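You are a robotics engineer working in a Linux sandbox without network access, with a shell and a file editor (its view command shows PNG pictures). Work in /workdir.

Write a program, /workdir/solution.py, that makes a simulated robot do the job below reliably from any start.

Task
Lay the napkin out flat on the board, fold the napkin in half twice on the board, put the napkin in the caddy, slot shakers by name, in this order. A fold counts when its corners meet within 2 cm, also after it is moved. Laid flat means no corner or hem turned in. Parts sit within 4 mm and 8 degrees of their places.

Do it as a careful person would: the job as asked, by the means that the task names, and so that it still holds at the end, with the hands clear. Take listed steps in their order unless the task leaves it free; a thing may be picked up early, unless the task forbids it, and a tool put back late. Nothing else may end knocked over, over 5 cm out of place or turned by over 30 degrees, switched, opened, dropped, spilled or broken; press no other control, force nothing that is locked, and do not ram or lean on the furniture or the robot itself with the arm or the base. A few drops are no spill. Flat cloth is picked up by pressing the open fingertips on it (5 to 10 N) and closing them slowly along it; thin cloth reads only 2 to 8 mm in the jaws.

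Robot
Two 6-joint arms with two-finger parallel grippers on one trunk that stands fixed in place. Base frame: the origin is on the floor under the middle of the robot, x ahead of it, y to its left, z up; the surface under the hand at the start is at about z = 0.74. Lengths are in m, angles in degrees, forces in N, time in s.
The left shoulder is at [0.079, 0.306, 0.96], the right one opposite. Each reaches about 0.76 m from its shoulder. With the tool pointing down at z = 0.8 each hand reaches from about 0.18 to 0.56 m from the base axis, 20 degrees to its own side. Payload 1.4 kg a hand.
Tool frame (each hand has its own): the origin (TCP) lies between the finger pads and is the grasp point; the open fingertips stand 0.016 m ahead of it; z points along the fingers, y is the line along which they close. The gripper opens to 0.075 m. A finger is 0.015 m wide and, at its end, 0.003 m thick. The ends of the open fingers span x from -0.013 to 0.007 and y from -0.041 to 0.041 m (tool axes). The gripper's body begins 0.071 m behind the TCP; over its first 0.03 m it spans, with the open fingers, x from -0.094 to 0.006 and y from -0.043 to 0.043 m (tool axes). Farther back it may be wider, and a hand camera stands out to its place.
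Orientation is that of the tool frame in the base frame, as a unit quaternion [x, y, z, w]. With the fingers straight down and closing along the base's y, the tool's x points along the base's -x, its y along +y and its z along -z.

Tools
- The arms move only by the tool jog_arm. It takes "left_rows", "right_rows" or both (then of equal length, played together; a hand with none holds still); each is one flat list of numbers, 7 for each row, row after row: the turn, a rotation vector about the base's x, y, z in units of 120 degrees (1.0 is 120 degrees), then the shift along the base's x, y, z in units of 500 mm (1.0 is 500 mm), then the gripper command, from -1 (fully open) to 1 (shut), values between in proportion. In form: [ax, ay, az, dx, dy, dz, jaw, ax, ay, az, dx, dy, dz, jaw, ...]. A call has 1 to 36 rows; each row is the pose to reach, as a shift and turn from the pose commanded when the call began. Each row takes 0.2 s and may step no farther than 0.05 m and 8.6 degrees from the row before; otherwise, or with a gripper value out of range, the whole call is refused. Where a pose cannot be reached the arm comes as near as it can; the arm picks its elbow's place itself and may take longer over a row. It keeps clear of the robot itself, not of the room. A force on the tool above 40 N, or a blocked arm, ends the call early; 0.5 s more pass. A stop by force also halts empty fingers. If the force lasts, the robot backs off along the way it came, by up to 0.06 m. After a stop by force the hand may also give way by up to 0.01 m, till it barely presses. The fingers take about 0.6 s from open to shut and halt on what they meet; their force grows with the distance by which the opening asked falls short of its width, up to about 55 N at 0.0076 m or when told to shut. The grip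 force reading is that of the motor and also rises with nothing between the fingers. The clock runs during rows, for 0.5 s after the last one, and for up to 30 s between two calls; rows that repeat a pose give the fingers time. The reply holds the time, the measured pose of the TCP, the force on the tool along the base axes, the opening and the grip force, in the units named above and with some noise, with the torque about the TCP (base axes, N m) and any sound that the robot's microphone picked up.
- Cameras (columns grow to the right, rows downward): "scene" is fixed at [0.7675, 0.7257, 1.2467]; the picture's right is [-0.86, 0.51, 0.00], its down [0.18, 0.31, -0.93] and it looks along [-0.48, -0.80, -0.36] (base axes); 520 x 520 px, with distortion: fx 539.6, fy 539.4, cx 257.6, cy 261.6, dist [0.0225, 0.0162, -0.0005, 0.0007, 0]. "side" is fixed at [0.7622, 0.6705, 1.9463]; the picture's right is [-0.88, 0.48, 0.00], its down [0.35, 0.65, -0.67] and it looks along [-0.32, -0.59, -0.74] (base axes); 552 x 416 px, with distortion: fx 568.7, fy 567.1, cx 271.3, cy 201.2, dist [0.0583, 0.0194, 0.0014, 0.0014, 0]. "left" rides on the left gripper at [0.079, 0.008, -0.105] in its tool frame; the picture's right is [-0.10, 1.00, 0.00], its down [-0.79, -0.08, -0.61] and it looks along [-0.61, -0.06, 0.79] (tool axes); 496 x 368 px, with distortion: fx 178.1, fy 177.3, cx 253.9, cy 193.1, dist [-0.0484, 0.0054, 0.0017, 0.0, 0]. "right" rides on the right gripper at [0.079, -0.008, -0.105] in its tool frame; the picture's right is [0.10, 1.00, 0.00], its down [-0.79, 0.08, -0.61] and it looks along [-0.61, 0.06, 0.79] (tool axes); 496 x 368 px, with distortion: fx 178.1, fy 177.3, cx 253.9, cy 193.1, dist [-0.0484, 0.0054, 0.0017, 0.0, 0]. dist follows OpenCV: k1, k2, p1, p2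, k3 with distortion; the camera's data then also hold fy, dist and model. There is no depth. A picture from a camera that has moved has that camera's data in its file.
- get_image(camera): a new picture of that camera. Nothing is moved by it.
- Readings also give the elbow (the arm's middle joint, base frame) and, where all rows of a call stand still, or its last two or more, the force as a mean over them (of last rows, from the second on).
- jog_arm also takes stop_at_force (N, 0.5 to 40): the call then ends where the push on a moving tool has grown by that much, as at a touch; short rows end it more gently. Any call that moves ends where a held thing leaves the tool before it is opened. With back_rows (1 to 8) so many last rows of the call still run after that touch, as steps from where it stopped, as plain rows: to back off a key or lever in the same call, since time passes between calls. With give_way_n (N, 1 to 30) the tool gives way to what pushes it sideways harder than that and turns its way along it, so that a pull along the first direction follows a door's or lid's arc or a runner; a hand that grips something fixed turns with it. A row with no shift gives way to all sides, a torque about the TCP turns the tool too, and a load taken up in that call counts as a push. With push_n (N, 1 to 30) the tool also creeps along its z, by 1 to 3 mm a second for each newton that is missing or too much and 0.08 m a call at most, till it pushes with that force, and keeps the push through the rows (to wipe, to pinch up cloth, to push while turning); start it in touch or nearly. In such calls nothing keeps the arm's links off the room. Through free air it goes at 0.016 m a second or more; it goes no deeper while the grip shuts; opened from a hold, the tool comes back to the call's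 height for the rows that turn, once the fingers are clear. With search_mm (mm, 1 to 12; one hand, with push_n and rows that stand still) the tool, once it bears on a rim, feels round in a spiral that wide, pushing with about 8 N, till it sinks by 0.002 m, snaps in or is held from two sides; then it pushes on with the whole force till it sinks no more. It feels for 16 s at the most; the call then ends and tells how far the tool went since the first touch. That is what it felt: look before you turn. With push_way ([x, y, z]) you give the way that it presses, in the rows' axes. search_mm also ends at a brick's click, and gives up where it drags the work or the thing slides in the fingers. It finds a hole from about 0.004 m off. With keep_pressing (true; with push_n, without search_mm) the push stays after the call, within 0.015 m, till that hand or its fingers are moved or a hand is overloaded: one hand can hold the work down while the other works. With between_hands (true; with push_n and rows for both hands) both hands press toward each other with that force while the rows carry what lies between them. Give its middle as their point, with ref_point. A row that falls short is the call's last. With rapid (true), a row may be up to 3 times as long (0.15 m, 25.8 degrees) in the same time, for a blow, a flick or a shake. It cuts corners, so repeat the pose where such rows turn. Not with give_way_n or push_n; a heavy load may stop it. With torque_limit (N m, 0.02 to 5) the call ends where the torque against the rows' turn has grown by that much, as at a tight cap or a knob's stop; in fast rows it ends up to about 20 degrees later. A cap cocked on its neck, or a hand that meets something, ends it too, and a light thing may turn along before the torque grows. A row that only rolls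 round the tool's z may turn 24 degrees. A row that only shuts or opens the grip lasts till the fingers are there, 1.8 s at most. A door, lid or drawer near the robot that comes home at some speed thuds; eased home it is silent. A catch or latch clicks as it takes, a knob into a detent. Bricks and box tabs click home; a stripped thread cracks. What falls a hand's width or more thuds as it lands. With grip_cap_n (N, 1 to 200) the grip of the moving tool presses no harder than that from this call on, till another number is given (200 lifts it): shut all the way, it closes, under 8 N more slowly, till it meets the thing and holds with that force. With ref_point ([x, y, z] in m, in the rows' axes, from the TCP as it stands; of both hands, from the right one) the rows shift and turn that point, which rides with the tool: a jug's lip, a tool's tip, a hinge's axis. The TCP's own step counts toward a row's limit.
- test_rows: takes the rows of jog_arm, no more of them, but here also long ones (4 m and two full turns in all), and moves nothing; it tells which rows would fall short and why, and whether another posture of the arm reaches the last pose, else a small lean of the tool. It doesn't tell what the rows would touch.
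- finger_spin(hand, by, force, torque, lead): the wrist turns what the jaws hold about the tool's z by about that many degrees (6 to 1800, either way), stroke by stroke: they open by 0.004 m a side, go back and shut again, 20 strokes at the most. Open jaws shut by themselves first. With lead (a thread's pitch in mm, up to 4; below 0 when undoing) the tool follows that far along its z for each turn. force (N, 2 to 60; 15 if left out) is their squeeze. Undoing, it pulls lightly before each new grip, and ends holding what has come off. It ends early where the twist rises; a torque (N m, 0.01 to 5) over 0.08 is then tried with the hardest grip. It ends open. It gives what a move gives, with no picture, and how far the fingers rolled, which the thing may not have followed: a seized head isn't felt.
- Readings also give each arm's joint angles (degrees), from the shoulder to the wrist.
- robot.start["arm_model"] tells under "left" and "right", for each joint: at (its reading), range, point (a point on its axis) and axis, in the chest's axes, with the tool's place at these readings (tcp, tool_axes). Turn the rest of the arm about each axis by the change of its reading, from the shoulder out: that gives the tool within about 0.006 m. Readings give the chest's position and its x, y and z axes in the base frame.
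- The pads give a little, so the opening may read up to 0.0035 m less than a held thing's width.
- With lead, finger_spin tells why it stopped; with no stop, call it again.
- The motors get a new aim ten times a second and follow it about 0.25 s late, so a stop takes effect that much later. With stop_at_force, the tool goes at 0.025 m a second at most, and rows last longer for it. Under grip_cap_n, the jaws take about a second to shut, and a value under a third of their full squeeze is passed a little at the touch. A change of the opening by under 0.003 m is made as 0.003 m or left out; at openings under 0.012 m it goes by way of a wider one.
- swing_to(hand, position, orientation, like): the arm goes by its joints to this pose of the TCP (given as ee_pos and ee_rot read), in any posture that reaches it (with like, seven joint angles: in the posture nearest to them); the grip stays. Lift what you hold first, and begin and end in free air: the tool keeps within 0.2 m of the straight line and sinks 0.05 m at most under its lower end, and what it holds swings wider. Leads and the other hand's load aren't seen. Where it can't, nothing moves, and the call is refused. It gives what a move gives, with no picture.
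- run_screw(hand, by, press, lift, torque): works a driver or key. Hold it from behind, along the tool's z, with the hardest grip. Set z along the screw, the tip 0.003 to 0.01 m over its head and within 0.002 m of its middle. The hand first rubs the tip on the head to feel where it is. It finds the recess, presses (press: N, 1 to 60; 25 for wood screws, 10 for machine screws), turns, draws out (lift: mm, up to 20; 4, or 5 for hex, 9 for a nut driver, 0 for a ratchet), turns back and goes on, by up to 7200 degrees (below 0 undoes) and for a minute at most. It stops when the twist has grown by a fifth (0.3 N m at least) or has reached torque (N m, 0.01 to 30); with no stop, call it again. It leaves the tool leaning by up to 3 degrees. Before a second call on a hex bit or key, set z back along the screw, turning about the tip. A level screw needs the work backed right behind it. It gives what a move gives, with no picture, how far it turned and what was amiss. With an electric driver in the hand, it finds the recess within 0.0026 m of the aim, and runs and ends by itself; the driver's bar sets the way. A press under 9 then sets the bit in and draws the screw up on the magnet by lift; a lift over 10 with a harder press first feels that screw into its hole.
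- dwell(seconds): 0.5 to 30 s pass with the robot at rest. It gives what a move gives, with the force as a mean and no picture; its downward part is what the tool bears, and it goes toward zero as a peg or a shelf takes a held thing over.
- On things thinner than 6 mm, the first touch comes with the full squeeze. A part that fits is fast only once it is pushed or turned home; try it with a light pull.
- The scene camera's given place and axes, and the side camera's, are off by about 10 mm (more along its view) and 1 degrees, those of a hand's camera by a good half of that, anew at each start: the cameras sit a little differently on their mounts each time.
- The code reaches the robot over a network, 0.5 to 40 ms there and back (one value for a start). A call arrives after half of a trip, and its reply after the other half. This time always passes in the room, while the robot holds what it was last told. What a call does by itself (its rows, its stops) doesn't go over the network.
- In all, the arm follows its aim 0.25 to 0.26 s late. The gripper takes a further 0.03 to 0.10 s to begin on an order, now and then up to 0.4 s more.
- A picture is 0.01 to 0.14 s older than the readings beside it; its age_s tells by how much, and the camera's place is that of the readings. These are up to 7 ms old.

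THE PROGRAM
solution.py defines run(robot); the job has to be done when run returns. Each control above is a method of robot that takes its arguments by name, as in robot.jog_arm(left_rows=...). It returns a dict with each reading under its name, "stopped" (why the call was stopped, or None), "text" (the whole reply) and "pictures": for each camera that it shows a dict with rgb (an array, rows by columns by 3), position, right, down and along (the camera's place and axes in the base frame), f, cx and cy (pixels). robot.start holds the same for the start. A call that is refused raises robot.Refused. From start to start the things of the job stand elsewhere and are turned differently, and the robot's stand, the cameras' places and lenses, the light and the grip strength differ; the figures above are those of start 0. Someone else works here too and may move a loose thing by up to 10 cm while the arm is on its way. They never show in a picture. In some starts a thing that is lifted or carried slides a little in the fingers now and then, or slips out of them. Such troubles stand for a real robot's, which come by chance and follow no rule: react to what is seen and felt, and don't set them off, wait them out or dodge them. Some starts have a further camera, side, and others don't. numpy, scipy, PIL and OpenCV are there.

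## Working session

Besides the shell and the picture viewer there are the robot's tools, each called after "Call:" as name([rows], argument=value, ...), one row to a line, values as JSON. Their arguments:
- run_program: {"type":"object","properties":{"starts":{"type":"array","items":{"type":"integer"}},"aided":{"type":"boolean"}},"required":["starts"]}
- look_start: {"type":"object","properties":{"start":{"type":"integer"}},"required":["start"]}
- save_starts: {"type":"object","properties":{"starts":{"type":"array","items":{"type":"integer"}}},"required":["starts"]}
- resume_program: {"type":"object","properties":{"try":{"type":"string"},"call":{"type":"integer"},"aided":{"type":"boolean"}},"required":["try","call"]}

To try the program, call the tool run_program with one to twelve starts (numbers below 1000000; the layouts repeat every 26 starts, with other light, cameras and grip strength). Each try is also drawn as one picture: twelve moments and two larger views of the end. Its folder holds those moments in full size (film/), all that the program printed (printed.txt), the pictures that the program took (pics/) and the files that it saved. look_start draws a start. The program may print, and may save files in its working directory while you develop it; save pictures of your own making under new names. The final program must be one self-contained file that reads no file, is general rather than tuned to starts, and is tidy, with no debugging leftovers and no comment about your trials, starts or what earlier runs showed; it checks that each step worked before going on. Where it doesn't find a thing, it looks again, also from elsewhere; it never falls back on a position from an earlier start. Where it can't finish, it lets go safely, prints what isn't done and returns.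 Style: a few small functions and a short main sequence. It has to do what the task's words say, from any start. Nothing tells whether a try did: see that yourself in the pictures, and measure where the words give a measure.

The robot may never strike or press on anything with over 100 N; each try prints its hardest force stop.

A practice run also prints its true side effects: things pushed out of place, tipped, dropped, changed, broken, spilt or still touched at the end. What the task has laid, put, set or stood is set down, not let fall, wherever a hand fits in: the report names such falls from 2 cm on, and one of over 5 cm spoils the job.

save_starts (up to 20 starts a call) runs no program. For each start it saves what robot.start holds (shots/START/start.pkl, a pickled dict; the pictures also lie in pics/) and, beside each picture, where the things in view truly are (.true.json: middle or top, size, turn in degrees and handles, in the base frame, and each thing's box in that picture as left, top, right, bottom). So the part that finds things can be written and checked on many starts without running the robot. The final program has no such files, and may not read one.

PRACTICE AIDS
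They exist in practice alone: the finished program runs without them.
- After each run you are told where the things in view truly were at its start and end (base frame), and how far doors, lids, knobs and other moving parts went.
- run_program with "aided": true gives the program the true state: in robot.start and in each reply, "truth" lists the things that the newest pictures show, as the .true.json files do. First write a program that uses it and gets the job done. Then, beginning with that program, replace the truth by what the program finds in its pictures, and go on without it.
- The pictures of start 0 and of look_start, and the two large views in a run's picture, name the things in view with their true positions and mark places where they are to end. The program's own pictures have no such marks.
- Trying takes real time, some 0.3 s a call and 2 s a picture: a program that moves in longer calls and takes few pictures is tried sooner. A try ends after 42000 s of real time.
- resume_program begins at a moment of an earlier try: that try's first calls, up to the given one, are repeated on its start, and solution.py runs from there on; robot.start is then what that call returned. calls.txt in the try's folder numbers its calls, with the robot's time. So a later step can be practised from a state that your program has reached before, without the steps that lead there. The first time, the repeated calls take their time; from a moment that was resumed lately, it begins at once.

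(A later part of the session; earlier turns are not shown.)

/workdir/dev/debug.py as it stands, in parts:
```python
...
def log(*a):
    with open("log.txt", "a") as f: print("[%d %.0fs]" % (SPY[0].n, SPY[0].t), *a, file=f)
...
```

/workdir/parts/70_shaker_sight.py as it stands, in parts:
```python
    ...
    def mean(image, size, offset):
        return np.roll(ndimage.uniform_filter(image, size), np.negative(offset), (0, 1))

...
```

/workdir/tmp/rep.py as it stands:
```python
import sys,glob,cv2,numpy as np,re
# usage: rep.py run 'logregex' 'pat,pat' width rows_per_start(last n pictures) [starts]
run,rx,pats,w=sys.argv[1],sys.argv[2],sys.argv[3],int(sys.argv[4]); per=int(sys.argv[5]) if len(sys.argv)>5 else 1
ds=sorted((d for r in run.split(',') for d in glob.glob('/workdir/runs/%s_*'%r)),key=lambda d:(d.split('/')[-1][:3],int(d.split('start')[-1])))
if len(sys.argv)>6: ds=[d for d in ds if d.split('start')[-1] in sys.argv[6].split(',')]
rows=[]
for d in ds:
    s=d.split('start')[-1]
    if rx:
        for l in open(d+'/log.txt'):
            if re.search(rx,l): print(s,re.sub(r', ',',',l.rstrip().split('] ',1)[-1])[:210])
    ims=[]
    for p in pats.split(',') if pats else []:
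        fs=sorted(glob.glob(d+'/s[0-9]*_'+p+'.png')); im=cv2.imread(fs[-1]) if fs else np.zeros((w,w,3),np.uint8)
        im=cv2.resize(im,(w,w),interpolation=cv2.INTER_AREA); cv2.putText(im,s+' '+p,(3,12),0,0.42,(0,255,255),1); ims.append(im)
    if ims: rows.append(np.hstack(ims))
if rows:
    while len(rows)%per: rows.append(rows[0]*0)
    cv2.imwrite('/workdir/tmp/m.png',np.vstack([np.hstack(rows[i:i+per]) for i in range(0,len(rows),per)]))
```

```bash
cd /workdir; cat exp/p11.py; grep -l "def fold_middle" runs/*/solution.py | cut -d/ -f2 | tr '\n' ' '
```

```text
def close_on(rig, hand, bite, to, force=10, step=0.003):
    rig.grip({hand: bite}, rows=7, **pressing(force))
    ops = np.r_[np.linspace(bite, to, int((bite - to) / step) + 1)[1:], to, to, to]
    if rig.jog({hand: [(np.zeros(6), o) for o in ops]}, **pressing(force)): rig.grip({hand: to}, rows=3)
def ridge(rig, hand, pinch, V):
    board = board_top(rig); T = pinch.pose(rig, hand); rig.openings[hand] = V.get("pre", pinch.bite)
    rig.travel({hand: shifted(T, 0.05 * UP)}); rig.look(hand)
    above = {hand: shifted(board_top(rig) @ np.linalg.inv(board) @ T, 0.013 * UP)}
    rig.go(above, 0.1); rig.settle(above)
    if V.get("pre"):
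        close_on(rig, hand, V["pre"], 0.022, 7); rig.go(above, 0.05); rig.grip({hand: pinch.bite}, rows=3); rig.settle(above); snap2("pre", hand)
    for k in range(3):
        close_on(rig, hand, pinch.bite, 0.0); log("closed", rig.gap(hand)); snap2("shut", hand); probe("shut")
        if rig.gap(hand) < 0.0048: break
        rig.grip({hand: pinch.bite}, rows=14, **pressing(7)); rig.go(above, 0.05); rig.settle(above); probe("reopened"); snap2("reopened", hand)
    rig.rise([hand], BOARD_Z + 0.024, 0.05)
    return holds_cloth(rig, [hand])
GENTLE = [(0, 0.175), (0.13, 0.115), (0.235, 0.014), (0.26, 0.012)]
STEEP = [(0.03, 0.19), (0.21, 0.014), (0.26, 0.012)]
LANDINGS = dict(a=(STEEP, 0.12, -1, 0), b=(GENTLE, 0.12, -1, 0), c=(GENTLE, 0.24, -1, 0), d=(GENTLE, 0.12, 1, 0), e=(GENTLE, 0.12, 1, 35), f=(STEEP, 0.05, -1, 0))
def fold_middle(rig, n, V):
    C = n.corners; bite = 0.075
    near, far = (C[1] + C[2]) / 2, (C[0] + C[3]) / 2; along = unit(C[1] - C[2] + C[0] - C[3]); f = V.get("f", 0.42)
    centre = near + f * (far - near); hand = "left"
    pinch = Pinch(centre - bite / 2 * along, centre + bite / 2 * along, 0); log("centre", ((centre - board_top(rig)[:3, 3]) * 1000).round(), hand)
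    if not ridge(rig, hand, pinch, V): return let_go(rig, {hand: pinch})
    B = board_top(rig)[:3, 3]; rig.go({hand: shifted(rig.tool(hand), 0.06 * UP)}, 0.1)
    for name in V["order"]:
        steps, speed, sign, lean = LANDINGS[name]; way = sign * LEFT
        P = lambda s, z: leaned(tool_pose(at_height([centre[0], B[1]], BOARD_Z + z) + (s - 0.13) * way, 0), -sign * np.radians(lean) * AHEAD)
        rig.go({hand: [tool_pose(at_height(rig.tip(hand), BOARD_Z + 0.19), 0), P(steps[0][0], 0.19), P(*steps[0])]}, 0.15); rig.grip({hand: 0.0}, rows=3); probe("top" + name)
        rig.go({hand: [P(s, z) for s, z in steps[1:]]}, speed); probe("down" + name)
    snap2("down2", hand)
    rig.jog({hand: [(np.r_[way * o / 2, 0, 0, 0], o) for o in (0.013, 0.03, 0.045, 0.06, 0.075, 0.075)]}); probe("opened")
    rig.rise([hand], CLEAR_Z, 0.08)
ORDERS = ["abcde", "bcdef", "cdefa", "defab", "efabc", "fabcd"]
def experiment(robot):
    k = (START // 26 - 1) % 12; V = dict(order=ORDERS[k % 6], f=(0.38, 0.45)[k // 6]); CAP[0] = 170
    if k % 2: V["pre"] = 0.042
    if k % 3 == 1: V["p"] = dict(first="left")
    if k % 3 == 2: V["p"] = dict(inset=0.026, bite=0.056)
    PAR.update(V.get("p", {})); log("V", V)
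    rig = Rig(robot); survey(rig); RIG[:] = [rig]
    n = lay_flat(rig); log("FLAT"); CAP[0] = 330
    while not fold_by_corners(rig, push_away(rig, n)): n = lay_flat(rig)
    TAG[0] = "strip"; n = see_napkin(rig); result(rig, "strip")
    TAG[0] = "fold2"; fold_middle(rig, n, V); TAG[0] = "square"; n = see_napkin(rig); result(rig, "square")
097_start652 097_start678 097_start704 097_start730 097_start756 097_start782 097_start808 097_start834 097_start860 097_start886 097_start912 097_start938 102_start1276 102_start1302 102_start1328 102_start1354 102_start1380 102_start1406 102_start1432 102_start1458 102_start1484 102_start1510 102_start1536 102_start1562 103_start1588 103_start1614 103_start1640 103_start1666 103_start1692 103_start1718 103_start1744 103_start1770 103_start1796 103_start1822 103_start1848 103_start1874 
```

```bash
cd /workdir; python3 tmp/rep.py 103 '\] V|=strip|=square|#top|#down|closed ' '' 100 | sed -E 's/tips.*//' | cut -c1-150 | head -70
```

```text
1588 V {'order': 'abcde','f': 0.38}
1588 =strip [[-128,-162,1],[-109,155,1],[-110,154,6],[-143,-148,3]] pairs [[15,-14,-2],[1,1,-5]] spread 317 open 0.52 top 15
1588 closed 0.0067
1588 closed 0.0031
1588 #topa [[-104,77,72],[-106,104,52],[-107,115,60],[-117,65,89]] 
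1588 #downa [[-112,-26,1],[-78,-23,1],[-115,3,1],[-123,-53,1]] 
1588 #topb [[-111,102,56],[-99,111,55],[-120,135,40],[-113,89,68]] 
1588 #downb [[-111,-20,1],[-87,-18,1],[-115,5,1],[-124,-50,1]] 
1588 #topc [[-116,116,56],[-99,111,52],[-118,137,40],[-110,91,67]] 
1588 #downc [[-113,-21,1],[-90,-20,1],[-128,-2,1],[-124,-55,1]] 
1588 #topd [[-92,-141,40],[-79,-148,40],[-95,-117,24],[-99,-147,54]] 
1588 #downd [[-129,24,4],[-102,16,22],[-134,17,4],[-134,35,4]] 
1588 #tope [[-115,-128,57],[-98,-140,50],[-111,-117,37],[-121,-134,76]] 
1588 #downe [[-121,23,8],[-106,13,21],[-120,11,3],[-127,34,4]] 
1588 =square [[-121,22,8],[-107,13,21],[-120,11,3],[-127,32,4]] pairs [[6,-10,4],[13,2,18]] spread 32 open 0.27 top 30
1614 V {'order': 'bcdef','f': 0.38,'pre': 0.042,'p': {'first': 'left'}}
1614 =strip [[-101,-177,1],[-107,139,1],[-129,115,1],[-103,-182,10]] pairs [[2,5,-9],[22,24,0]] spread 321 open 0.51 top 21
1614 closed 0.008
1614 closed 0.0038
1614 #topb [[-118,111,86],[-73,129,17],[-108,147,37],[-123,103,97]] 
1614 #downb [[-120,-47,1],[-85,37,1],[-110,18,1],[-133,-84,1]] 
1614 #topc [[-118,115,75],[-78,133,7],[-111,148,28],[-118,97,86]] 
1614 #downc [[-120,-47,1],[-87,34,1],[-113,14,1],[-129,-77,1]] 
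1614 #topd [[-95,-136,63],[-46,-129,6],[-81,-119,17],[-102,-152,75]] 
1614 #downd [[-124,33,2],[-78,-35,1],[-125,-6,5],[-131,38,2]] 
1614 #tope [[-119,-149,79],[-84,-130,7],[-109,-125,22],[-128,-155,95]] 
1614 #downe [[-118,34,2],[-83,-30,1],[-120,-5,4],[-130,48,2]] 
1614 #topf [[-111,87,89],[-73,103,25],[-105,110,42],[-118,72,101]] 
1614 #downf [[-116,-45,1],[-75,29,3],[-114,16,1],[-130,-69,1]] 
1614 =square [[-114,-41,1],[-74,30,3],[-117,17,1],[-129,-65,1]] pairs [[15,24,0],[43,13,2]] spread 109 open 0.32 top 38
1640 V {'order': 'cdefa','f': 0.38,'p': {'inset': 0.026,'bite': 0.056}}
1640 =strip [[-94,-168,1],[-110,147,1],[-100,140,5],[-99,-155,18]] pairs [[5,-13,-17],[-10,7,-4]] spread 314 open 0.47 top 26
1640 closed 0.0076
1640 closed 0.0067
1640 closed 0.0041
1640 #topc [[-106,131,83],[-91,124,45],[-90,136,51],[-106,104,99]] 
1640 #downc [[-112,-38,1],[-98,6,1],[-100,2,5],[-89,-105,1]] 
1640 #topd [[-97,-137,70],[-70,-128,32],[-69,-114,35],[-89,-165,91]] 
1640 #downd [[-122,44,1],[-97,0,9],[-101,12,4],[-89,62,37]] 
1640 #tope [[-113,-114,78],[-99,-128,37],[-94,-123,38],[-107,-153,98]] 
1640 #downe [[-124,47,1],[-107,4,9],[-104,8,4],[-111,68,29]] 
1640 #topf [[-110,104,96],[-90,103,57],[-82,111,58],[-95,70,113]] 
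1640 #downf [[-105,-39,1],[-87,-12,1],[-97,-1,3],[-95,-90,1]] 
1640 #topa [[-113,91,92],[-80,88,67],[-86,103,52],[-89,60,118]] 
1640 #downa [[-112,-37,1],[-90,-9,1],[-102,2,3],[-97,-88,0]] 
1640 =square [[-113,-43,1],[-92,-16,0],[-103,-4,2],[-102,-96,0]] pairs [[-11,53,1],[11,-12,-2]] spread 92 open 0.27 top 34
1666 V {'order': 'defab','f': 0.38,'pre': 0.042}
1666 =strip [[-124,-164,1],[-118,152,1],[-114,150,2],[-142,-154,7]] pairs [[18,-10,-6],[-4,2,-1]] spread 316 open 0.49 top 25
1666 closed 0.0082
1666 closed 0.0037
1666 #topd [[-111,-142,59],[-75,-123,25],[-87,-112,26],[-90,-174,83]] 
1666 #downd [[-144,24,1],[-105,-16,1],[-124,-8,6],[-97,24,11]] 
1666 #tope [[-139,-140,62],[-106,-128,18],[-117,-128,20],[-101,-166,82]] 
1666 #downe [[-140,21,2],[-104,-19,1],[-125,-10,7],[-99,28,8]] 
1666 #topf [[-128,86,80],[-100,108,41],[-108,105,43],[-95,63,96]] 
1666 #downf [[-138,-24,1],[-109,20,1],[-134,14,1],[-104,-67,1]] 
1666 #topa [[-133,96,74],[-101,102,34],[-111,99,37],[-105,74,93]] 
1666 #downa [[-141,-25,1],[-109,21,1],[-139,13,1],[-101,-56,1]] 
1666 #topb [[-140,125,66],[-107,127,25],[-118,128,27],[-107,101,83]] 
1666 #downb [[-140,-25,1],[-110,21,1],[-137,15,1],[-99,-57,1]] 
1666 =square [[-140,-11,1],[-106,33,1],[-136,29,1],[-93,-45,1]] pairs [[-47,34,0],[30,4,0]] spread 85 open 0.29 top 33
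1692 V {'order': 'efabc','f': 0.38,'p': {'first': 'left'}}
1692 =strip [[-164,-164,1],[-143,151,1],[-155,137,1],[-157,-163,2]] pairs [[-7,-1,-1],[12,14,0]] spread 315 open 0.52 top 13
1692 closed 0.0082
1692 closed 0.0034
1692 #tope [[-150,-129,34],[-159,-106,51],[-113,-91,55],[-141,-146,48]] 
1692 #downe [[-151,-8,1],[-174,23,1],[-98,44,1],[-145,5,6]] 
1692 #topf [[-155,100,50],[-164,133,77],[-100,131,83],[-147,88,62]] 
1692 #downf [[-163,-3,1],[-178,-15,1],[-113,-18,14],[-156,-28,1]] 
1692 #topa [[-163,95,50],[-168,133,76],[-115,143,82],[-146,78,55]] 
```

```bash
cd /workdir; cat tmp/zoomc.py | head -30; cat tmp/load.py
```

```text
import sys,glob,pickle,cv2,numpy as np
exec(open('parts/10_geometry.py').read()); exec(open('parts/20_view.py').read())
ims=[]
for spec in sys.argv[1:]:
    run,s,tag,k=spec.split(':')
    f=sorted(glob.glob('runs/%s_start%s/k*_%s.pkl'%(run,s,tag)))[0]; d=pickle.load(open(f,'rb')); C=d['C']; p=C[int(k)]
    best=None
    for vd in d['views']:
        v=View.__new__(View); v.__dict__.update(vd,rgb=vd['rgb'].astype(np.float32))
        u=v.project(p); r=np.linalg.norm(v.place-p)
        if 30<u[0]<466 and 30<u[1]<338 and (best is None or r<best[0]): best=(r,v,u.astype(int))
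    r,v,u=best; a=np.pad(np.clip(v.rgb,0,255).astype(np.uint8),((40,40),(40,40),(0,0)))[u[1]:u[1]+80,u[0]:u[0]+80]
    a=cv2.resize(a,(320,320),interpolation=cv2.INTER_CUBIC)[...,::-1].copy()
    for j,c in enumerate(C):
        w=((v.project(c)-u+40.5)*4).astype(int); cv2.circle(a,tuple(int(x) for x in w),3,(0,255,0) if j==int(k) else (255,255,0),1)
    cv2.putText(a,spec+' z%d'%(1000*(p[2]-BOARD_Z)),(3,12),0,0.45,(0,255,255),1); ims.append(a)
while len(ims)%5: ims.append(ims[0]*0)
cv2.imwrite('tmp/m.png',np.vstack([np.hstack(ims[i:i+5]) for i in range(0,len(ims),5)]))
import json,numpy as np,cv2,pickle,glob,os
np.set_printoptions(suppress=True,linewidth=200,precision=3)
exec(''.join(open(f).read() for f in sorted(glob.glob('/workdir/parts/*.py'))),globals())
def start_of(s): return pickle.load(open(f'/workdir/shots/{s}/start.pkl','rb'))
def things(s):
    T={}
    for f in glob.glob(f'/workdir/shots/{s%26}/pics/*.true.json'):
        for t in json.load(open(f))['things']: T.setdefault(t['name'],{}).update(t)
    return T
def hand_pictures(run):
    "yields (hand, picture, reading) for each hand picture of a run"
    calls=pickle.load(open(run+'/calls.pkl','rb')); files={h:sorted(f for f in glob.glob(f'{run}/pics/*_{h}.json') if not os.path.basename(f).startswith('000')) for h in HANDS}
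    gets={h:[] for h in HANDS}; last=None
    for n,kw,r in calls:
        if n=='get_image':
            if kw['camera'] in HANDS: gets[kw['camera']].append((last,r))
        elif 'left_ee_pos' in r: last=r
    out=[]
    for h in HANDS:
        for (rd,r),f in zip(gets[h],files[h][len(files[h])-len(gets[h]):]):
            p=json.load(open(f)); p['rgb']=cv2.imread(f[:-4]+'png')[...,::-1]; p['file']=f; p['truth']=r.get('truth'); out.append((f,h,p,rd))
    return [o[1:] for o in sorted(out,key=lambda o:o[0])]
def read_pose(rd,h): return pose(rd[h+"_ee_pos"],Rotation.from_quat(rd[h+"_ee_rot"]).as_matrix())
```

```bash
cd /workdir; python3 tmp/zoomc.py $(for s in 3198 3204 3205 3214 3215 3217 3220 3207; do echo 118:$s:square:1; done; for s in 3149 3150 3158 3203 3206 3219 3221; do echo 119:$s:square:1; done)
```

```text
(no output)
```

View /workdir/tmp/m.png

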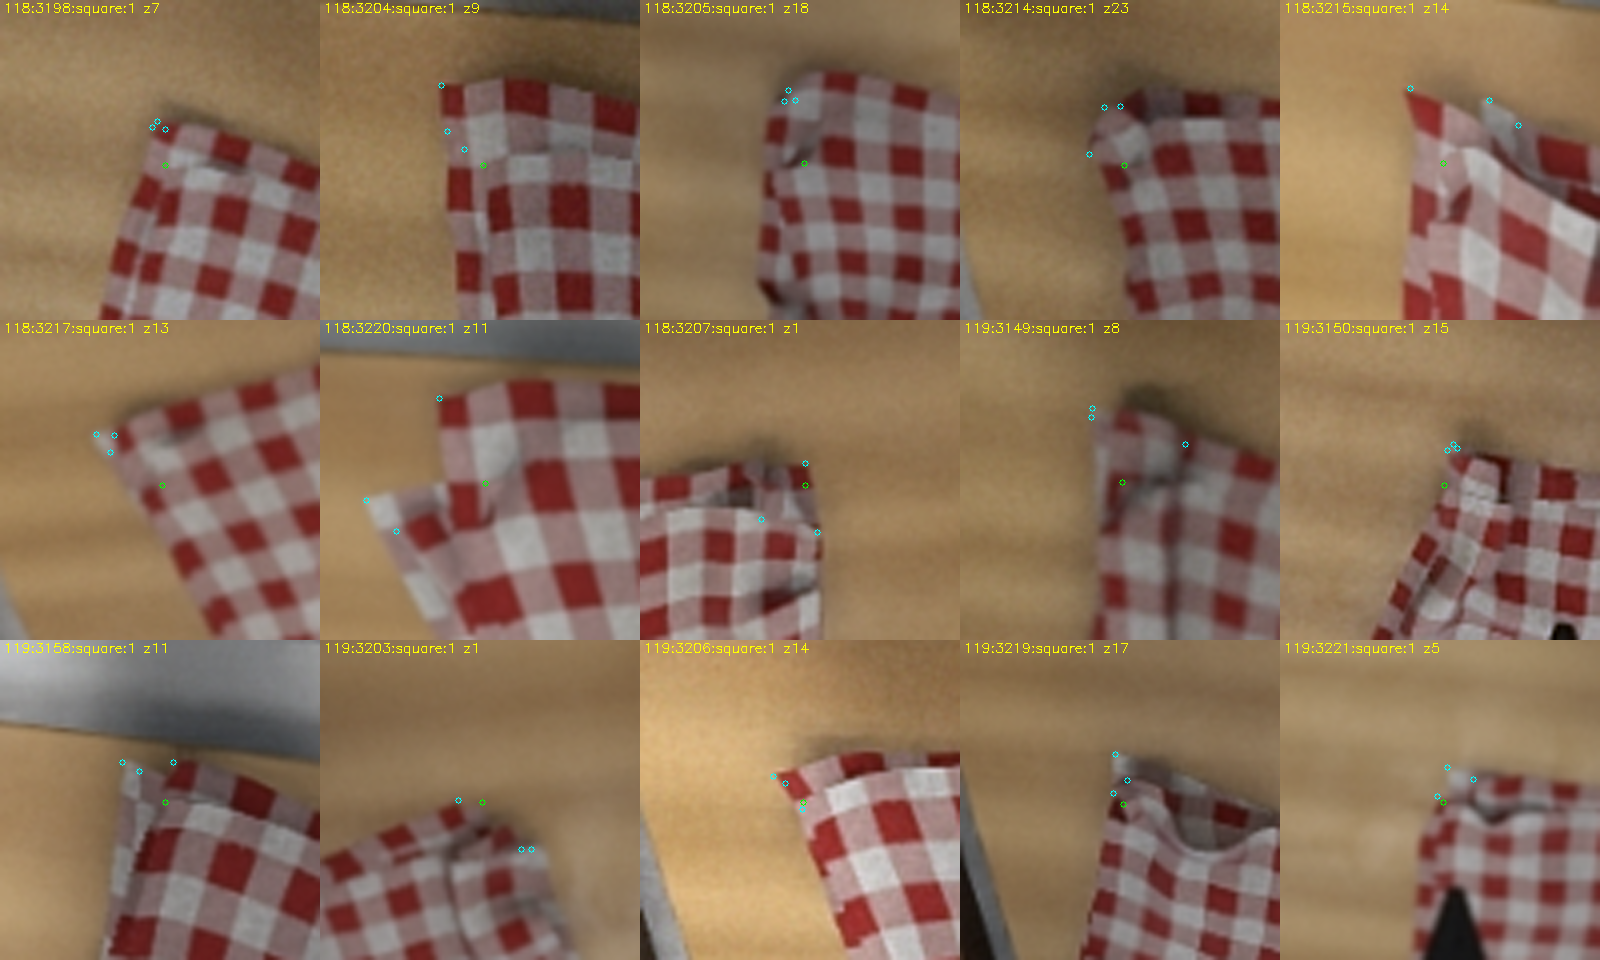

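```bash
cd /workdir; sed -n '/^def close_up/,/^def carry/p' exp/p19.py; sed -n '/^def experiment/,$p' exp/p19.py; grep -l "def iron" runs/*/solution.py | cut -d/ -f2 | cut -c1-3 | uniq -c; python3 tmp/rep.py 109,110,111,112 '\] =(square|iron|swept|sweep|pat|closed|nip|gath)' '' 100 | cut -c1-170 | sed -E 's/pairs.*spread/spread/'
```

```text
def close_up(rig, point, tag):
    hand = rig.nearer(point); v = rig.look_at(hand, point, 0.85, 0); u = v.project(point).astype(int)
    a = np.pad(np.clip(v.rgb, 0, 255).astype(np.uint8), ((90, 90), (90, 90), (0, 0)))[u[1]:u[1] + 180, u[0]:u[0] + 180]
    if a.size: cv2.imwrite("s%03d_%s.png" % (SPY[0].n, tag), cv2.resize(a, (440, 440), interpolation=cv2.INTER_CUBIC)[..., ::-1])
def iron(rig, n, kind):
    corner, out = open_corner(n); hand = rig.nearer(corner)
    way, inset, width = dict(across=(90, 0.026, 0.05), along=(0, 0.032, 0.05), pat=(90, 0.022, 0))[kind]
    p = corner - inset * out; q = Pinch(p - 0.02 * direction(heading_of(out) + way), p + 0.02 * direction(heading_of(out) + way), rig.bearing(hand, p))
    rig.openings[hand] = 0.0; T = shifted(q.pose(rig, hand), 0.03 * UP)
    rig.travel({hand: T}, BOARD_Z + 0.07); rig.go({hand: shifted(T, -0.012 * UP)}); rig.grip({hand: 0.0}, rows=10, **pressing(4))
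    if width: rig.jog({hand: q.rows(np.r_[0, np.linspace(0.013, width, 8), width])}, **pressing(4))
    rig.rise([hand], BOARD_Z + 0.07, 0.08); probe(kind)
def carry(rig, n, kind):
def experiment(robot):
    V = VARIANTS[START]; log("V", V); CAP[0] = 200; PAR.update(V)
    rig = Rig(robot); survey(rig); RIG[:] = [rig]
    n = lay_flat(rig); log("FLAT"); CAP[0] = 440
    while not first_fold(rig, push_away(rig, n)): n = lay_flat(rig)
    TAG[0] = "strip"; n = see_napkin(rig); result(rig, "strip")
    n = turn_strip(rig, n)
    while not second_fold(rig, n): TAG[0] = "again"; n = see_napkin(rig); result(rig, "again")
    TAG[0] = "square"; n = see_napkin(rig); result(rig, "square")
    if spread(truth("napkin", "own_corners")) > 70: return
    close_up(rig, open_corner(n)[0], "near1")
    for kind in V["irons"]: iron(rig, n, kind)
    close_up(rig, open_corner(n)[0], "near2")
    TAG[0] = "fixed"; n = see_napkin(rig); result(rig, "fixed")
    carry(rig, n, V["carry"])
     12 110
     12 112
1983 =square [[-86,-80,1],[-81,-72,2],[-90,-79,8],[-38,-104,7]] spread 57 open 0.24 top 42
2009 =square [[-121,-11,2],[-119,18,1],[-116,9,1],[-47,-55,9]] spread 103 open 0.32 top 25
2118 =square [[-145,-19,1],[-133,-14,2],[-130,-22,4],[-118,-31,3]] spread 29 open 0.27 top 45
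2144 =square [[-166,-47,1],[-135,-45,13],[-120,-56,18],[-1,-34,1]] spread 164 open 0.24 top 43
2145 =square [[-84,36,1],[-16,-10,10],[-12,-36,13],[-56,18,3]] spread 101 open 0.19 top 45
2171 =square [[-42,-5,1],[-37,-14,1],[-49,-15,1],[31,-45,11]] spread 86 open 0.25 top 41
2602 =square [[-144,34,1],[-151,20,1],[-120,45,5],[-155,18,8]] spread 44 open 0.25 top 28
2628 =square [[-98,-22,3],[-106,-47,1],[-89,-8,5],[-88,-26,18]] spread 42 open 0.27 top 28
2654 =square [[-85,16,2],[-84,20,2],[-83,19,1],[-83,-9,18]] spread 33 open 0.25 top 31
2680 =square [[-108,19,4],[-109,30,2],[-76,36,1],[-99,6,9]] spread 39 open 0.25 top 29
2706 =square [[-110,7,9],[-107,19,1],[-91,14,1],[-97,3,16]] spread 24 open 0.25 top 27
2732 =square [[-99,17,9],[-99,31,4],[-83,29,1],[-88,3,7]] spread 30 open 0.25 top 30
2035 =square [[41,57,3],[-6,123,1],[-15,120,9],[132,103,13]] spread 148 open 0.32 top 29
2061 =square [[-106,4,1],[-84,66,1],[-95,20,1],[44,-115,19]] spread 222 open 0.27 top 35
2087 =square [[39,97,3],[80,124,1],[68,127,1],[71,85,7]] spread 49 open 0.2 top 43
2170 =square [[-143,40,1],[-130,69,2],[-140,73,1],[-142,29,13]] spread 46 open 0.25 top 32
2196 =square [[120,96,14],[41,141,1],[50,139,1],[137,77,12]] spread 115 open 0.26 top 46
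2197 =square [[-72,65,10],[-77,61,1],[-39,88,1],[-68,46,11]] spread 52 open 0.26 top 26
2223 =square [[60,-2,26],[57,104,1],[40,115,1],[109,41,39]] spread 120 open 0.2 top 157
2758 =square [[129,-60,29],[30,82,1],[29,77,3],[108,-63,13]] spread 175 open 0.33 top 53
2810 =square [[-82,-85,1],[-74,138,1],[-42,188,1],[67,3,15]] spread 276 open 0.39 top 33
2862 =square [[-91,-39,1],[-81,-3,1],[-79,-101,1],[54,-71,7]] spread 151 open 0.27 top 36
2113 =square [[29,-13,3],[-79,-152,1],[-4,106,12],[-9,66,1]] spread 269 open 0.37 top 33
2139 =square [[-45,54,19],[-35,64,3],[-26,62,1],[-27,45,9]] spread 27 open 0.25 top 40
2165 =square [[-21,63,17],[-33,42,1],[-15,39,1],[-16,56,17]] spread 29 open 0.25 top 36
2222 =square [[-86,118,5],[-99,118,7],[-104,127,4],[-85,143,2]] spread 29 open 0.28 top 24
2248 =square [[-71,144,23],[-84,146,1],[-74,167,1],[-76,139,11]] spread 31 open 0.27 top 28
2249 =square [[-1,1,17],[-106,9,5],[-45,90,1],[-72,33,1]] spread 106 open 0.27 top 40
2274 =square [[-105,153,4],[-127,146,2],[-104,176,4],[-112,158,11]] spread 37 open 0.29 top 22
2275 =square [[35,250,-17],[49,249,-21],[-83,136,1],[86,202,4]] spread 182 open 0.29 top 33
2301 =square [[-65,70,3],[-112,80,2],[-65,136,3],[-95,71,2]] spread 73 open 0.28 top 37
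2888 =square [[-26,-132,13],[-123,-121,1],[-73,-5,8],[-53,-11,2]] spread 135 open 0.31 top 27
2914 =square [[-108,-26,22],[-109,-19,3],[-104,-23,2],[-92,-17,22]] spread 25 open 0.25 top 38
2940 =square [[-121,-134,10],[-108,-111,1],[-89,-76,1],[-109,-127,3]] spread 67 open 0.28 top 23
2191 =square [[-14,62,20],[-6,73,1],[14,66,1],[4,57,18]] spread 34 open 0.26 top 36
2217 =square [[-16,46,2],[0,55,1],[17,83,1],[-3,37,29]] spread 57 open 0.24 top 40
2243 =square [[-13,9,5],[-5,22,1],[13,44,5],[-7,14,6]] spread 43 open 0.26 top 34
2300 =square [[-64,153,4],[-59,160,6],[-47,162,6],[-61,143,5]] spread 23 open 0.25 top 26
2326 =square [[-46,166,12],[-52,148,2],[-44,161,1],[-26,152,28]] spread 37 open 0.26 top 36
2327 =square [[-61,153,1],[-60,154,1],[-39,166,8],[-54,141,17]] spread 30 open 0.21 top 33
2352 =square [[-59,129,17],[-17,163,2],[8,161,1],[-47,115,15]] spread 76 open 0.18 top 52
2353 =square [[-82,100,11],[-64,108,1],[-35,141,6],[-66,101,6]] spread 61 open 0.26 top 35
```

```bash
cd /workdir; python3 tmp/rep.py 112 '\] (=square|=fixed|#across|#along|#pat|#heldC|#carried|=caddy|V )' '' 100 | cut -c1-170 | sed -E 's/pairs.*spread/spread/; s/tips.*//' | awk '$1==2191||$1==2217||$1==2243||$1==2300||$1==2326||$1==2327||$1==2353'; sed -n '/^def gather/,/^def carry/p;/^def nip/,/^def gather/p' exp/p18.py | head -30; python3 tmp/rep.py 111 '\] (=square|=fixed|=gath|#nip|#gath|=nip)' '' 100 | cut -c1-170 | sed -E 's/pairs.*spread/spread/; s/tips.*//' | head -50
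```

```text
2191 V {'span': 0.118,'lands': 2,'unlean': 1,'irons': ('pat','across'),'carry': 'line'}
2191 =square [[-14,62,20],[-6,73,1],[14,66,1],[4,57,18]] spread 34 open 0.26 top 36
2191 #pat [[-23,40,1],[-6,73,1],[14,66,1],[-1,52,6]] 
2191 #across [[-36,18,1],[-23,56,1],[-2,51,1],[-16,39,5]] 
2191 =fixed [[-36,18,1],[-23,56,1],[-2,51,1],[-16,39,5]] spread 47 open 0.26 top 24
2191 #heldC [[-27,5,1],[-16,44,1],[4,40,1],[-7,31,3]] 
2191 #carried [[-66,-253,-15],[-23,-253,-13],[-21,-271,-15],[-29,-266,-11]] 
2191 =caddy [[-66,-253,-15],[-23,-252,-13],[-21,-271,-15],[-30,-266,-12]] spread 48 open 0.26 top 7
2217 V {'span': 0.108,'lands': 2,'unlean': 0,'irons': ('across','along'),'carry': 'diamond'}
2217 =square [[-16,46,2],[0,55,1],[17,83,1],[-3,37,29]] spread 57 open 0.24 top 40
2217 #across [[-29,27,1],[-14,38,1],[-1,69,1],[-19,17,22]] 
2217 #along [[-20,20,1],[-3,31,1],[14,61,1],[-15,14,17]] 
2217 =fixed [[-20,20,1],[-3,31,1],[14,61,1],[-15,14,17]] spread 57 open 0.25 top 35
2217 #heldC [[-12,17,1],[5,27,1],[20,57,1],[-8,12,16]] 
2217 #carried [[-64,-253,-15],[-47,-265,-15],[-14,-259,-15],[-69,-260,2]] 
2217 =caddy [[-63,-254,-15],[-46,-265,-15],[-13,-259,-15],[-68,-260,1]] spread 57 open 0.26 top 15
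2243 V {'span': 0.128,'lands': 1,'unlean': 0,'irons': ('along','across'),'carry': 'side'}
2243 =square [[-13,9,5],[-5,22,1],[13,44,5],[-7,14,6]] spread 43 open 0.26 top 34
2243 #along [[8,-4,6],[17,9,1],[35,31,5],[14,2,4]] 
2243 #across [[8,-4,6],[17,9,1],[35,31,5],[14,2,4]] 
2243 =fixed [[8,-4,6],[17,9,1],[35,31,5],[14,2,4]] spread 44 open 0.26 top 33
2243 #heldC [[3,-2,6],[14,10,1],[31,31,6],[8,8,3]] 
2243 #carried [[-155,-298,-10],[-139,-294,-15],[-118,-271,-10],[-148,-286,-14]] 
2243 =caddy [[-155,-297,-11],[-139,-294,-15],[-118,-271,-10],[-148,-286,-15]] spread 45 open 0.27 top 9
2300 V {'span': 0.128,'lands': 2,'unlean': 0,'irons': ('along','across'),'carry': 'line'}
2300 =square [[-64,153,4],[-59,160,6],[-47,162,6],[-61,143,5]] spread 23 open 0.25 top 26
2300 #along [[-52,137,4],[-46,146,4],[-34,148,5],[-52,130,3]] 
2300 #across [[-59,136,3],[-25,164,5],[-13,166,5],[-59,126,2]] 
2300 =fixed [[-59,136,3],[-25,164,5],[-13,166,5],[-59,126,2]] spread 60 open 0.26 top 28
2300 #heldC [[-44,138,2],[-20,159,5],[-9,160,5],[-47,129,1]] 
2300 #carried [[-98,-265,-13],[-66,-258,-10],[-57,-263,-11],[-103,-266,-15]] 
2300 =caddy [[-97,-265,-13],[-65,-258,-10],[-56,-263,-11],[-104,-267,-15]] spread 47 open 0.26 top 14
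2326 V {'span': 0.118,'lands': 1,'unlean': 1,'irons': ('pat','across'),'carry': 'diamond'}
2326 =square [[-46,166,12],[-52,148,2],[-44,161,1],[-26,152,28]] spread 37 open 0.26 top 36
2326 #pat [[-43,171,6],[-52,148,2],[-45,161,1],[-10,164,15]] 
2326 #across [[-22,189,6],[-35,170,1],[-23,182,1],[13,179,14]] 
2326 =fixed [[-22,189,6],[-34,170,1],[-23,182,1],[13,179,14]] spread 49 open 0.26 top 26
2326 #heldC [[-29,173,6],[-38,155,2],[-29,168,1],[1,169,20]] 
2326 #carried [[-110,-258,-3],[-125,-269,-14],[-112,-259,-15],[-87,-276,7]] 
2326 =caddy [[-107,-256,-5],[-124,-267,-14],[-111,-259,-15],[-83,-276,5]] spread 45 open 0.25 top 21
2327 V {'span': 0.108,'lands': 1,'unlean': 0,'irons': ('pat','across'),'carry': 'line'}
2327 =square [[-61,153,1],[-60,154,1],[-39,166,8],[-54,141,17]] spread 30 open 0.21 top 33
2327 #pat [[-63,152,1],[-61,154,1],[-39,166,8],[-55,141,18]] 
2327 #across [[-82,131,1],[-78,134,1],[-60,150,7],[-74,121,16]] 
2327 =fixed [[-81,131,1],[-77,134,1],[-59,150,7],[-73,121,16]] spread 33 open 0.22 top 33
2327 #heldC [[-72,139,1],[-70,140,1],[-50,153,7],[-65,130,11]] 
2327 #carried [[-39,-270,-13],[-25,-241,-13],[1,-238,-3],[-39,-289,-11]] 
2327 =caddy [[-39,-268,-13],[-25,-241,-13],[1,-238,-3],[-39,-286,-12]] spread 63 open 0.29 top 14
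2353 V {'span': 0.128,'lands': 2,'unlean': 1,'irons': ('across','along'),'carry': 'diamond'}
2353 =square [[-82,100,11],[-64,108,1],[-35,141,6],[-66,101,6]] spread 61 open 0.26 top 35
2353 #across [[-92,79,12],[-74,90,1],[-52,128,6],[-75,81,2]] 
2353 #along [[-85,74,12],[-66,86,1],[-44,119,5],[-68,74,2]] 
2353 =fixed [[-85,74,12],[-66,86,1],[-43,119,5],[-68,74,2]] spread 61 open 0.26 top 33
2353 #heldC [[-76,69,12],[-56,80,1],[-34,115,5],[-58,69,1]] 
2353 #carried [[-58,-256,-8],[-36,-268,-15],[5,-273,-10],[-47,-266,-15]] 
2353 =caddy [[-57,-256,-7],[-35,-268,-15],[6,-273,-10],[-46,-266,-15]] spread 65 open 0.27 top 12
def nip(rig, hand, pinch, closed, tag):
    T = pinch.pose(rig, hand); rig.openings[hand] = pinch.bite
    if rig.travel({hand: shifted(T, 0.02 * UP)}): return
    rig.settle({hand: shifted(T, 0.02 * UP)}); level(rig, [hand])
    rig.jog({hand: pinch.rows(np.r_[np.linspace(pinch.bite, closed, int((pinch.bite - closed) / 0.0042) + 1), closed, closed])}, **pressing(7)); probe("h" + tag)
    if closed < 0.013: rig.jog({hand: pinch.rows(np.array([closed, 0.018, 0.018]))})
    rig.rise([hand], BOARD_Z + 0.06, 0.06); probe("g" + tag)
def gather(rig, n, steps):
def gather(rig, n, steps):
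    corner, normals = open_corner(n, 135); out = unit(sum(normals)); hand = rig.nearer(corner); b = rig.bearing(hand, corner)
    for kind, closed in steps:
        if kind == "P": pinch = pleat(corner, -out, b, 0.027, 0.072)
        elif kind == "D": pinch = hem_pinch(corner - 0.004 * out, out, 0.055, b)
        else:
            k = "UV".index(kind); pinch = hem_pinch(corner - 0.02 * normals[1 - k], normals[k], 0.052, b)
        nip(rig, hand, pinch, closed, kind)
def carry(rig, n, V):
2113 =square [[29,-13,3],[-79,-152,1],[-4,106,12],[-9,66,1]] spread 269 open 0.37 top 33
2139 =square [[-45,54,19],[-35,64,3],[-26,62,1],[-27,45,9]] spread 27 open 0.25 top 40
2139 =fixed [[-20,53,17],[-22,50,2],[-16,52,7],[-20,50,18]] spread 16 open 0.25 top 38
2165 =square [[-21,63,17],[-33,42,1],[-15,39,1],[-16,56,17]] spread 29 open 0.25 top 36
2165 =fixed [[-23,27,31],[-2,31,3],[-8,41,6],[-9,56,1]] spread 44 open 0.26 top 31
2222 =square [[-86,118,5],[-99,118,7],[-104,127,4],[-85,143,2]] spread 29 open 0.28 top 24
2222 =fixed [[-67,123,10],[-82,127,20],[-82,140,3],[-66,149,9]] spread 28 open 0.29 top 25
2248 =square [[-71,144,23],[-84,146,1],[-74,167,1],[-76,139,11]] spread 31 open 0.27 top 28
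2248 =fixed [[-80,145,33],[-84,153,12],[-71,162,3],[-75,139,18]] spread 35 open 0.24 top 33
2249 =square [[-1,1,17],[-106,9,5],[-45,90,1],[-72,33,1]] spread 106 open 0.27 top 40
2274 =square [[-105,153,4],[-127,146,2],[-104,176,4],[-112,158,11]] spread 37 open 0.29 top 22
2274 =fixed [[-115,165,12],[-117,163,6],[-109,164,22],[-106,162,22]] spread 19 open 0.25 top 28
2275 =square [[35,250,-17],[49,249,-21],[-83,136,1],[86,202,4]] spread 182 open 0.29 top 33
2301 =square [[-65,70,3],[-112,80,2],[-65,136,3],[-95,71,2]] spread 73 open 0.28 top 37
2301 =fixed [[-63,75,2],[-105,97,1],[-73,129,1],[-97,78,2]] spread 55 open 0.28 top 36
2888 =square [[-26,-132,13],[-123,-121,1],[-73,-5,8],[-53,-11,2]] spread 135 open 0.31 top 27
2914 =square [[-108,-26,22],[-109,-19,3],[-104,-23,2],[-92,-17,22]] spread 25 open 0.25 top 38
2914 =fixed [[-115,-45,14],[-105,-36,14],[-100,-39,10],[-99,-35,10]] spread 19 open 0.26 top 35
2940 =square [[-121,-134,10],[-108,-111,1],[-89,-76,1],[-109,-127,3]] spread 67 open 0.28 top 23
2940 =fixed [[-122,-119,2],[-98,-103,9],[-84,-64,5],[-100,-112,2]] spread 67 open 0.28 top 16
```

```bash
cd /workdir; python3 - <<'EOF'
import re,glob,numpy as np
for run,s in [('111',x) for x in (2139,2165,2222,2248,2274,2914)]:
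    for l in open(glob.glob('runs/%s_start%d/log.txt'%(run,s))[0]):
        if '] V' in l: print(s,l.split('] ',1)[1].strip()[:200])
        m=re.search(r'\] [#=](square|[hg][PDUV]|fixed|heldC|carried|caddy) (\[\[.*?\]\])',l)
        if m:
            C=np.array(eval(m.group(2))); D=C-np.r_[C[:,:2].mean(0).round(),0].astype(int)
            print('   %-8s'%m.group(1),' '.join('%4d%4d%3d |'%tuple(v) for v in D),'sp %d xy %d'%(max(np.linalg.norm(a-b) for a in C for b in C),max(np.linalg.norm((a-b)[:2]) for a in C for b in C)))
EOF
```

```text
2139 V {'g': [('V', 0.008), ('U', 0.008)], 'carry': 'closed'}
   square    -12  -2 19 |   -2   8  3 |    7   6  1 |    6 -11  9 | sp 27 xy 20
   hV          8   1 31 |   -8   0  9 |   -3   3  4 |    1  -3 21 | sp 29 xy 16
   gV         -3 -16 38 |   -8   8 11 |    0  10 11 |   11  -1 50 | sp 44 xy 26
   hU          5  -2 22 |    0  -3  7 |    0   1  4 |   -3   3 26 | sp 22 xy 9
   gU         13   2 45 |  -10  -1  4 |   -8  -1  8 |    6   0 53 | sp 51 xy 23
   fixed       0   2 17 |   -2  -1  2 |    4   1  7 |    0  -1 18 | sp 16 xy 6
   heldC       4  -2 11 |   -5   6  1 |    1   0  2 |    2  -3 13 | sp 16 xy 12
   carried     4  -3 -1 |   -5   7-10 |    0   2-11 |    1  -6 -6 | sp 16 xy 14
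   caddy       4  -3 -2 |   -4   7-11 |    0   2-12 |    1  -5 -7 | sp 15 xy 13
2165 V {'g': [('P', 0.0), ('D', 0.008)], 'carry': 'pleat'}
   square      0  13 17 |  -12  -8  1 |    6 -11  1 |    5   6 17 | sp 29 xy 24
   hP         -8   8 36 |    1   3  8 |    8  -8  1 |   -1  -2 26 | sp 41 xy 22
   gP         -3  10 30 |   -6  -5 10 |    6  -9  3 |    4   5 24 | sp 34 xy 21
   hD          3 -19 34 |    8  -8  4 |  -10  11  5 |   -1  14 31 | sp 43 xy 33
   gD         -2 -19 40 |    5  -3  3 |    0   7  6 |   -2  17  1 | sp 53 xy 36
   fixed     -13 -12 31 |    8  -8  3 |    2   2  6 |    1  17  1 | sp 44 xy 32
   heldC      -9  -3 33 |   11   5 18 |    4   2 22 |   -5  -5 57 | sp 43 xy 21
   carried    -9  -2 21 |   11   5  5 |    4   2 10 |   -6  -4 44 | sp 43 xy 21
   caddy      -8  -8 -8 |   12   9 -8 |    7  10 -8 |  -11 -10  7 | sp 33 xy 29
2222 V {'hem': 0.042, 'g': [('V', 0.008), ('U', 0.008)], 'carry': 'pleat'}
   square      8  -8  5 |   -5  -8  7 |  -10   1  4 |    9  17  2 | sp 29 xy 28
   hV         12   0 16 |   -8  -2 14 |  -14   1  3 |    9   2  3 | sp 29 xy 26
   gV         15  -8  8 |   -8  -8 11 |  -15   2  5 |    9  14  1 | sp 31 xy 31
   hU          3  -9 13 |   -3  -8 26 |    2   5  3 |    0  13  9 | sp 27 xy 22
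   gU          7 -12 10 |   -8  -8 20 |   -8   5  2 |    8  14  9 | sp 29 xy 27
   fixed       7 -12 10 |   -8  -8 20 |   -8   5  3 |    8  14  9 | sp 29 xy 27
   heldC      14  11 40 |   -2  -3 33 |  -13  -9 38 |    0   1 36 | sp 33 xy 33
   carried    14  11 25 |   -2  -3 18 |  -12  -9 22 |    0   0 21 | sp 32 xy 32
   caddy       6   8 14 |    5  -2 -4 |   -1 -14 -3 |  -10   6  6 | sp 28 xy 23
2248 V {'g': [('P', 0.0)], 'carry': 'diag'}
   square      5  -5 23 |   -8  -3  1 |    2  18  1 |    0 -10 11 | sp 31 xy 28
   hP          2   2 34 |   -3   1 18 |   -5   1  1 |    5  -6 21 | sp 33 xy 12
   gP         -2  -4 34 |   -7   2 13 |    6  12  4 |    3 -10 19 | sp 34 xy 22
   fixed      -2  -5 33 |   -6   3 12 |    7  12  3 |    3 -11 18 | sp 35 xy 23
   heldC       4  -7 48 |    3  -6 23 |   -6   9 31 |   -2   3 40 | sp 25 xy 18
   carried     3  -6 36 |    4  -7 11 |   -6  10 18 |   -2   4 28 | sp 25 xy 19
   caddy      -1   2 15 |   10  -5 -8 |  -14   1 -5 |    4   3  5 | sp 26 xy 24
2274 V {'hem': 0.032, 'g': [('P', 0.0)], 'carry': 'closed'}
   square      7  -5  4 |  -15 -12  2 |    8  18  4 |    0   0 11 | sp 37 xy 37
   hP         -1   1 18 |   -1   1 11 |    1   1 23 |    3  -2 20 | sp 12 xy 5
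   gP         -3   1 12 |   -5  -1  6 |    3   1 22 |    6  -1 22 | sp 19 xy 11
   fixed      -3   1 12 |   -5  -1  6 |    3   0 22 |    6  -2 22 | sp 19 xy 11
   heldC      -4   2  3 |   -9   6  1 |   11   1 11 |    1  -8 11 | sp 22 xy 20
   carried    -5   1-11 |  -12   4-14 |   15   1 -5 |    1  -5 -7 | sp 28 xy 27
   caddy      -5   1-11 |  -11   4-14 |   15   0 -5 |    0  -5 -7 | sp 27 xy 26
2914 V {'g': [('P', 0.0), ('D', 0.008)], 'carry': 'closed'}
   square     -5  -5 22 |   -6   2  3 |   -1  -2  2 |   11   4 22 | sp 25 xy 18
   hP         -8  -7 39 |   -2   4 13 |    4   6  5 |    7  -3 45 | sp 41 xy 17
   gP         -9  -6 42 |   -2   0 30 |   -2   4 13 |   12   0 54 | sp 43 xy 21
   hD        -10   0 41 |   -2   5  7 |    5  -5 11 |    8  -1 24 | sp 35 xy 18
   gD        -10  -5 44 |   -3   2 33 |    4  -1 26 |    7   3 45 | sp 23 xy 18
   fixed     -10  -6 14 |    0   3 14 |    5   0 10 |    6   4 10 | sp 19 xy 18
   heldC     -10   9 11 |    2   1  8 |   -1  -1  7 |    9 -10  2 | sp 28 xy 26
   carried    -6   9 -3 |    2   1 -8 |   -1   0 -9 |    7 -11-14 | sp 26 xy 23
   caddy      -7  10 -3 |    1   1 -8 |   -2   0 -9 |    6 -11-14 | sp 27 xy 24
```

```bash
cd /workdir; python3 tmp/rep.py 118,119 'side |span|end yaws|lower |no room|STOPPED|#freeE|#downA|slid' '' 100 1 3205,3214,3217,3220,3219,3158,3199,3159 | cut -c1-190
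```

```text
3199 side -1
3199 side -1
3199 span [101,42,5] pull [0,0,0]
3199 STOPPED stopped in row 2 (left hand): the arm was blocked (arm near the other arm); the commanded pose is now the measured one
3205 side -1
3205 span [105,18,4] pull [0,0,0]
3205 end yaws [3. 1.]
3205 lower [-53,-91,0] [0,1,0]
3205 #freeE [[-56,-92,1],[-23,-76,11],[-39,-75,17],[-49,-83,17]] tips [[104,-98,47],[-32,-77,16]] [0.0296,0.0024]
3205 #downA [[-56,-92,1],[-23,-76,11],[-39,-74,17],[-49,-83,17]] tips [[104,-98,47],[-32,-77,16]] [0.0296,0.0024]
3214 side -1
3214 span [109,15,5] pull [0,0,0]
3214 end yaws [21.  6.]
3214 lower [-82,-113,0] [3,-11,0]
3214 #freeE [[-82,-126,1],[-56,-110,24],[-60,-109,25],[-83,-117,2]] tips [[71,-110,59],[-55,-106,21]] [0.0296,0.0026]
3214 #downA [[-85,-123,1],[-65,-108,19],[-68,-108,20],[-85,-116,2]] tips [[70,-110,58],[-63,-105,17]] [0.0296,0.0026]
3217 side -1
3217 span [111,17,5] pull [0,0,0]
3217 end yaws [20.]
3217 lower [-125,-109,0] [11,-23,0]
3217 #freeE [[-114,-134,1],[-89,-110,15],[-109,-109,27],[-106,-127,2]] tips [[29,-96,36],[-96,-111,19]] [0.0304,0.0023]
3217 #downA [[-114,-134,1],[-93,-107,14],[-113,-112,26],[-106,-126,2]] tips [[29,-96,36],[-99,-110,18]] [0.0304,0.0023]
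3220 side -1
3220 span [105,17,5] pull [0,0,0]
3220 end yaws [17.]
3220 lower [-162,-110,0] [14,-30,0]
3220 #freeE [[-148,-142,1],[-142,-90,21],[-159,-88,30],[-141,-131,2]] tips [[5,43,127],[-142,-90,19]] [0.0295,0.0022]
3220 #downA [[-148,-142,1],[-144,-92,21],[-161,-95,31],[-142,-129,2]] tips [[5,44,127],[-144,-89,19]] [0.0295,0.0022]
3158 side -1
3158 span [112,5,10] pull [0,120,0]
3158 end yaws [ -9. -10.]
3158 lower [-183,26,0] [0,0,0]
3158 #freeE [[-182,17,1],[-152,39,26],[-162,44,31],[-180,25,2]] tips [[-5,139,142],[-154,41,23]] [0.0304,0.0022]
3158 #downA [[-182,17,1],[-160,33,18],[-171,37,23],[-181,24,2]] tips [[-6,140,141],[-161,38,17]] [0.0304,0.0022]
3159 side -1
3159 slid [0,-39,0]
3159 side -1
3159 span [111,19,16] pull [-40,120,0]
3159 STOPPED stopped in row 5 (left hand): the held thing left the tool; the commanded pose is now the measured one
3219 side -1
3219 span [109,22,5] pull [0,0,0]
3219 end yaws [ -5. -14.]
3219 lower [-41,-121,0] [-1,3,0]
3219 #freeE [[-41,-131,1],[-7,-107,22],[-8,-104,20],[-30,-126,2]] tips [[143,-37,136],[-9,-105,22]] [0.0304,0.0026]
3219 #downA [[-44,-129,1],[-19,-108,16],[-20,-105,14],[-32,-125,2]] tips [[144,-37,136],[-20,-107,16]] [0.0304,0.0026]
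```

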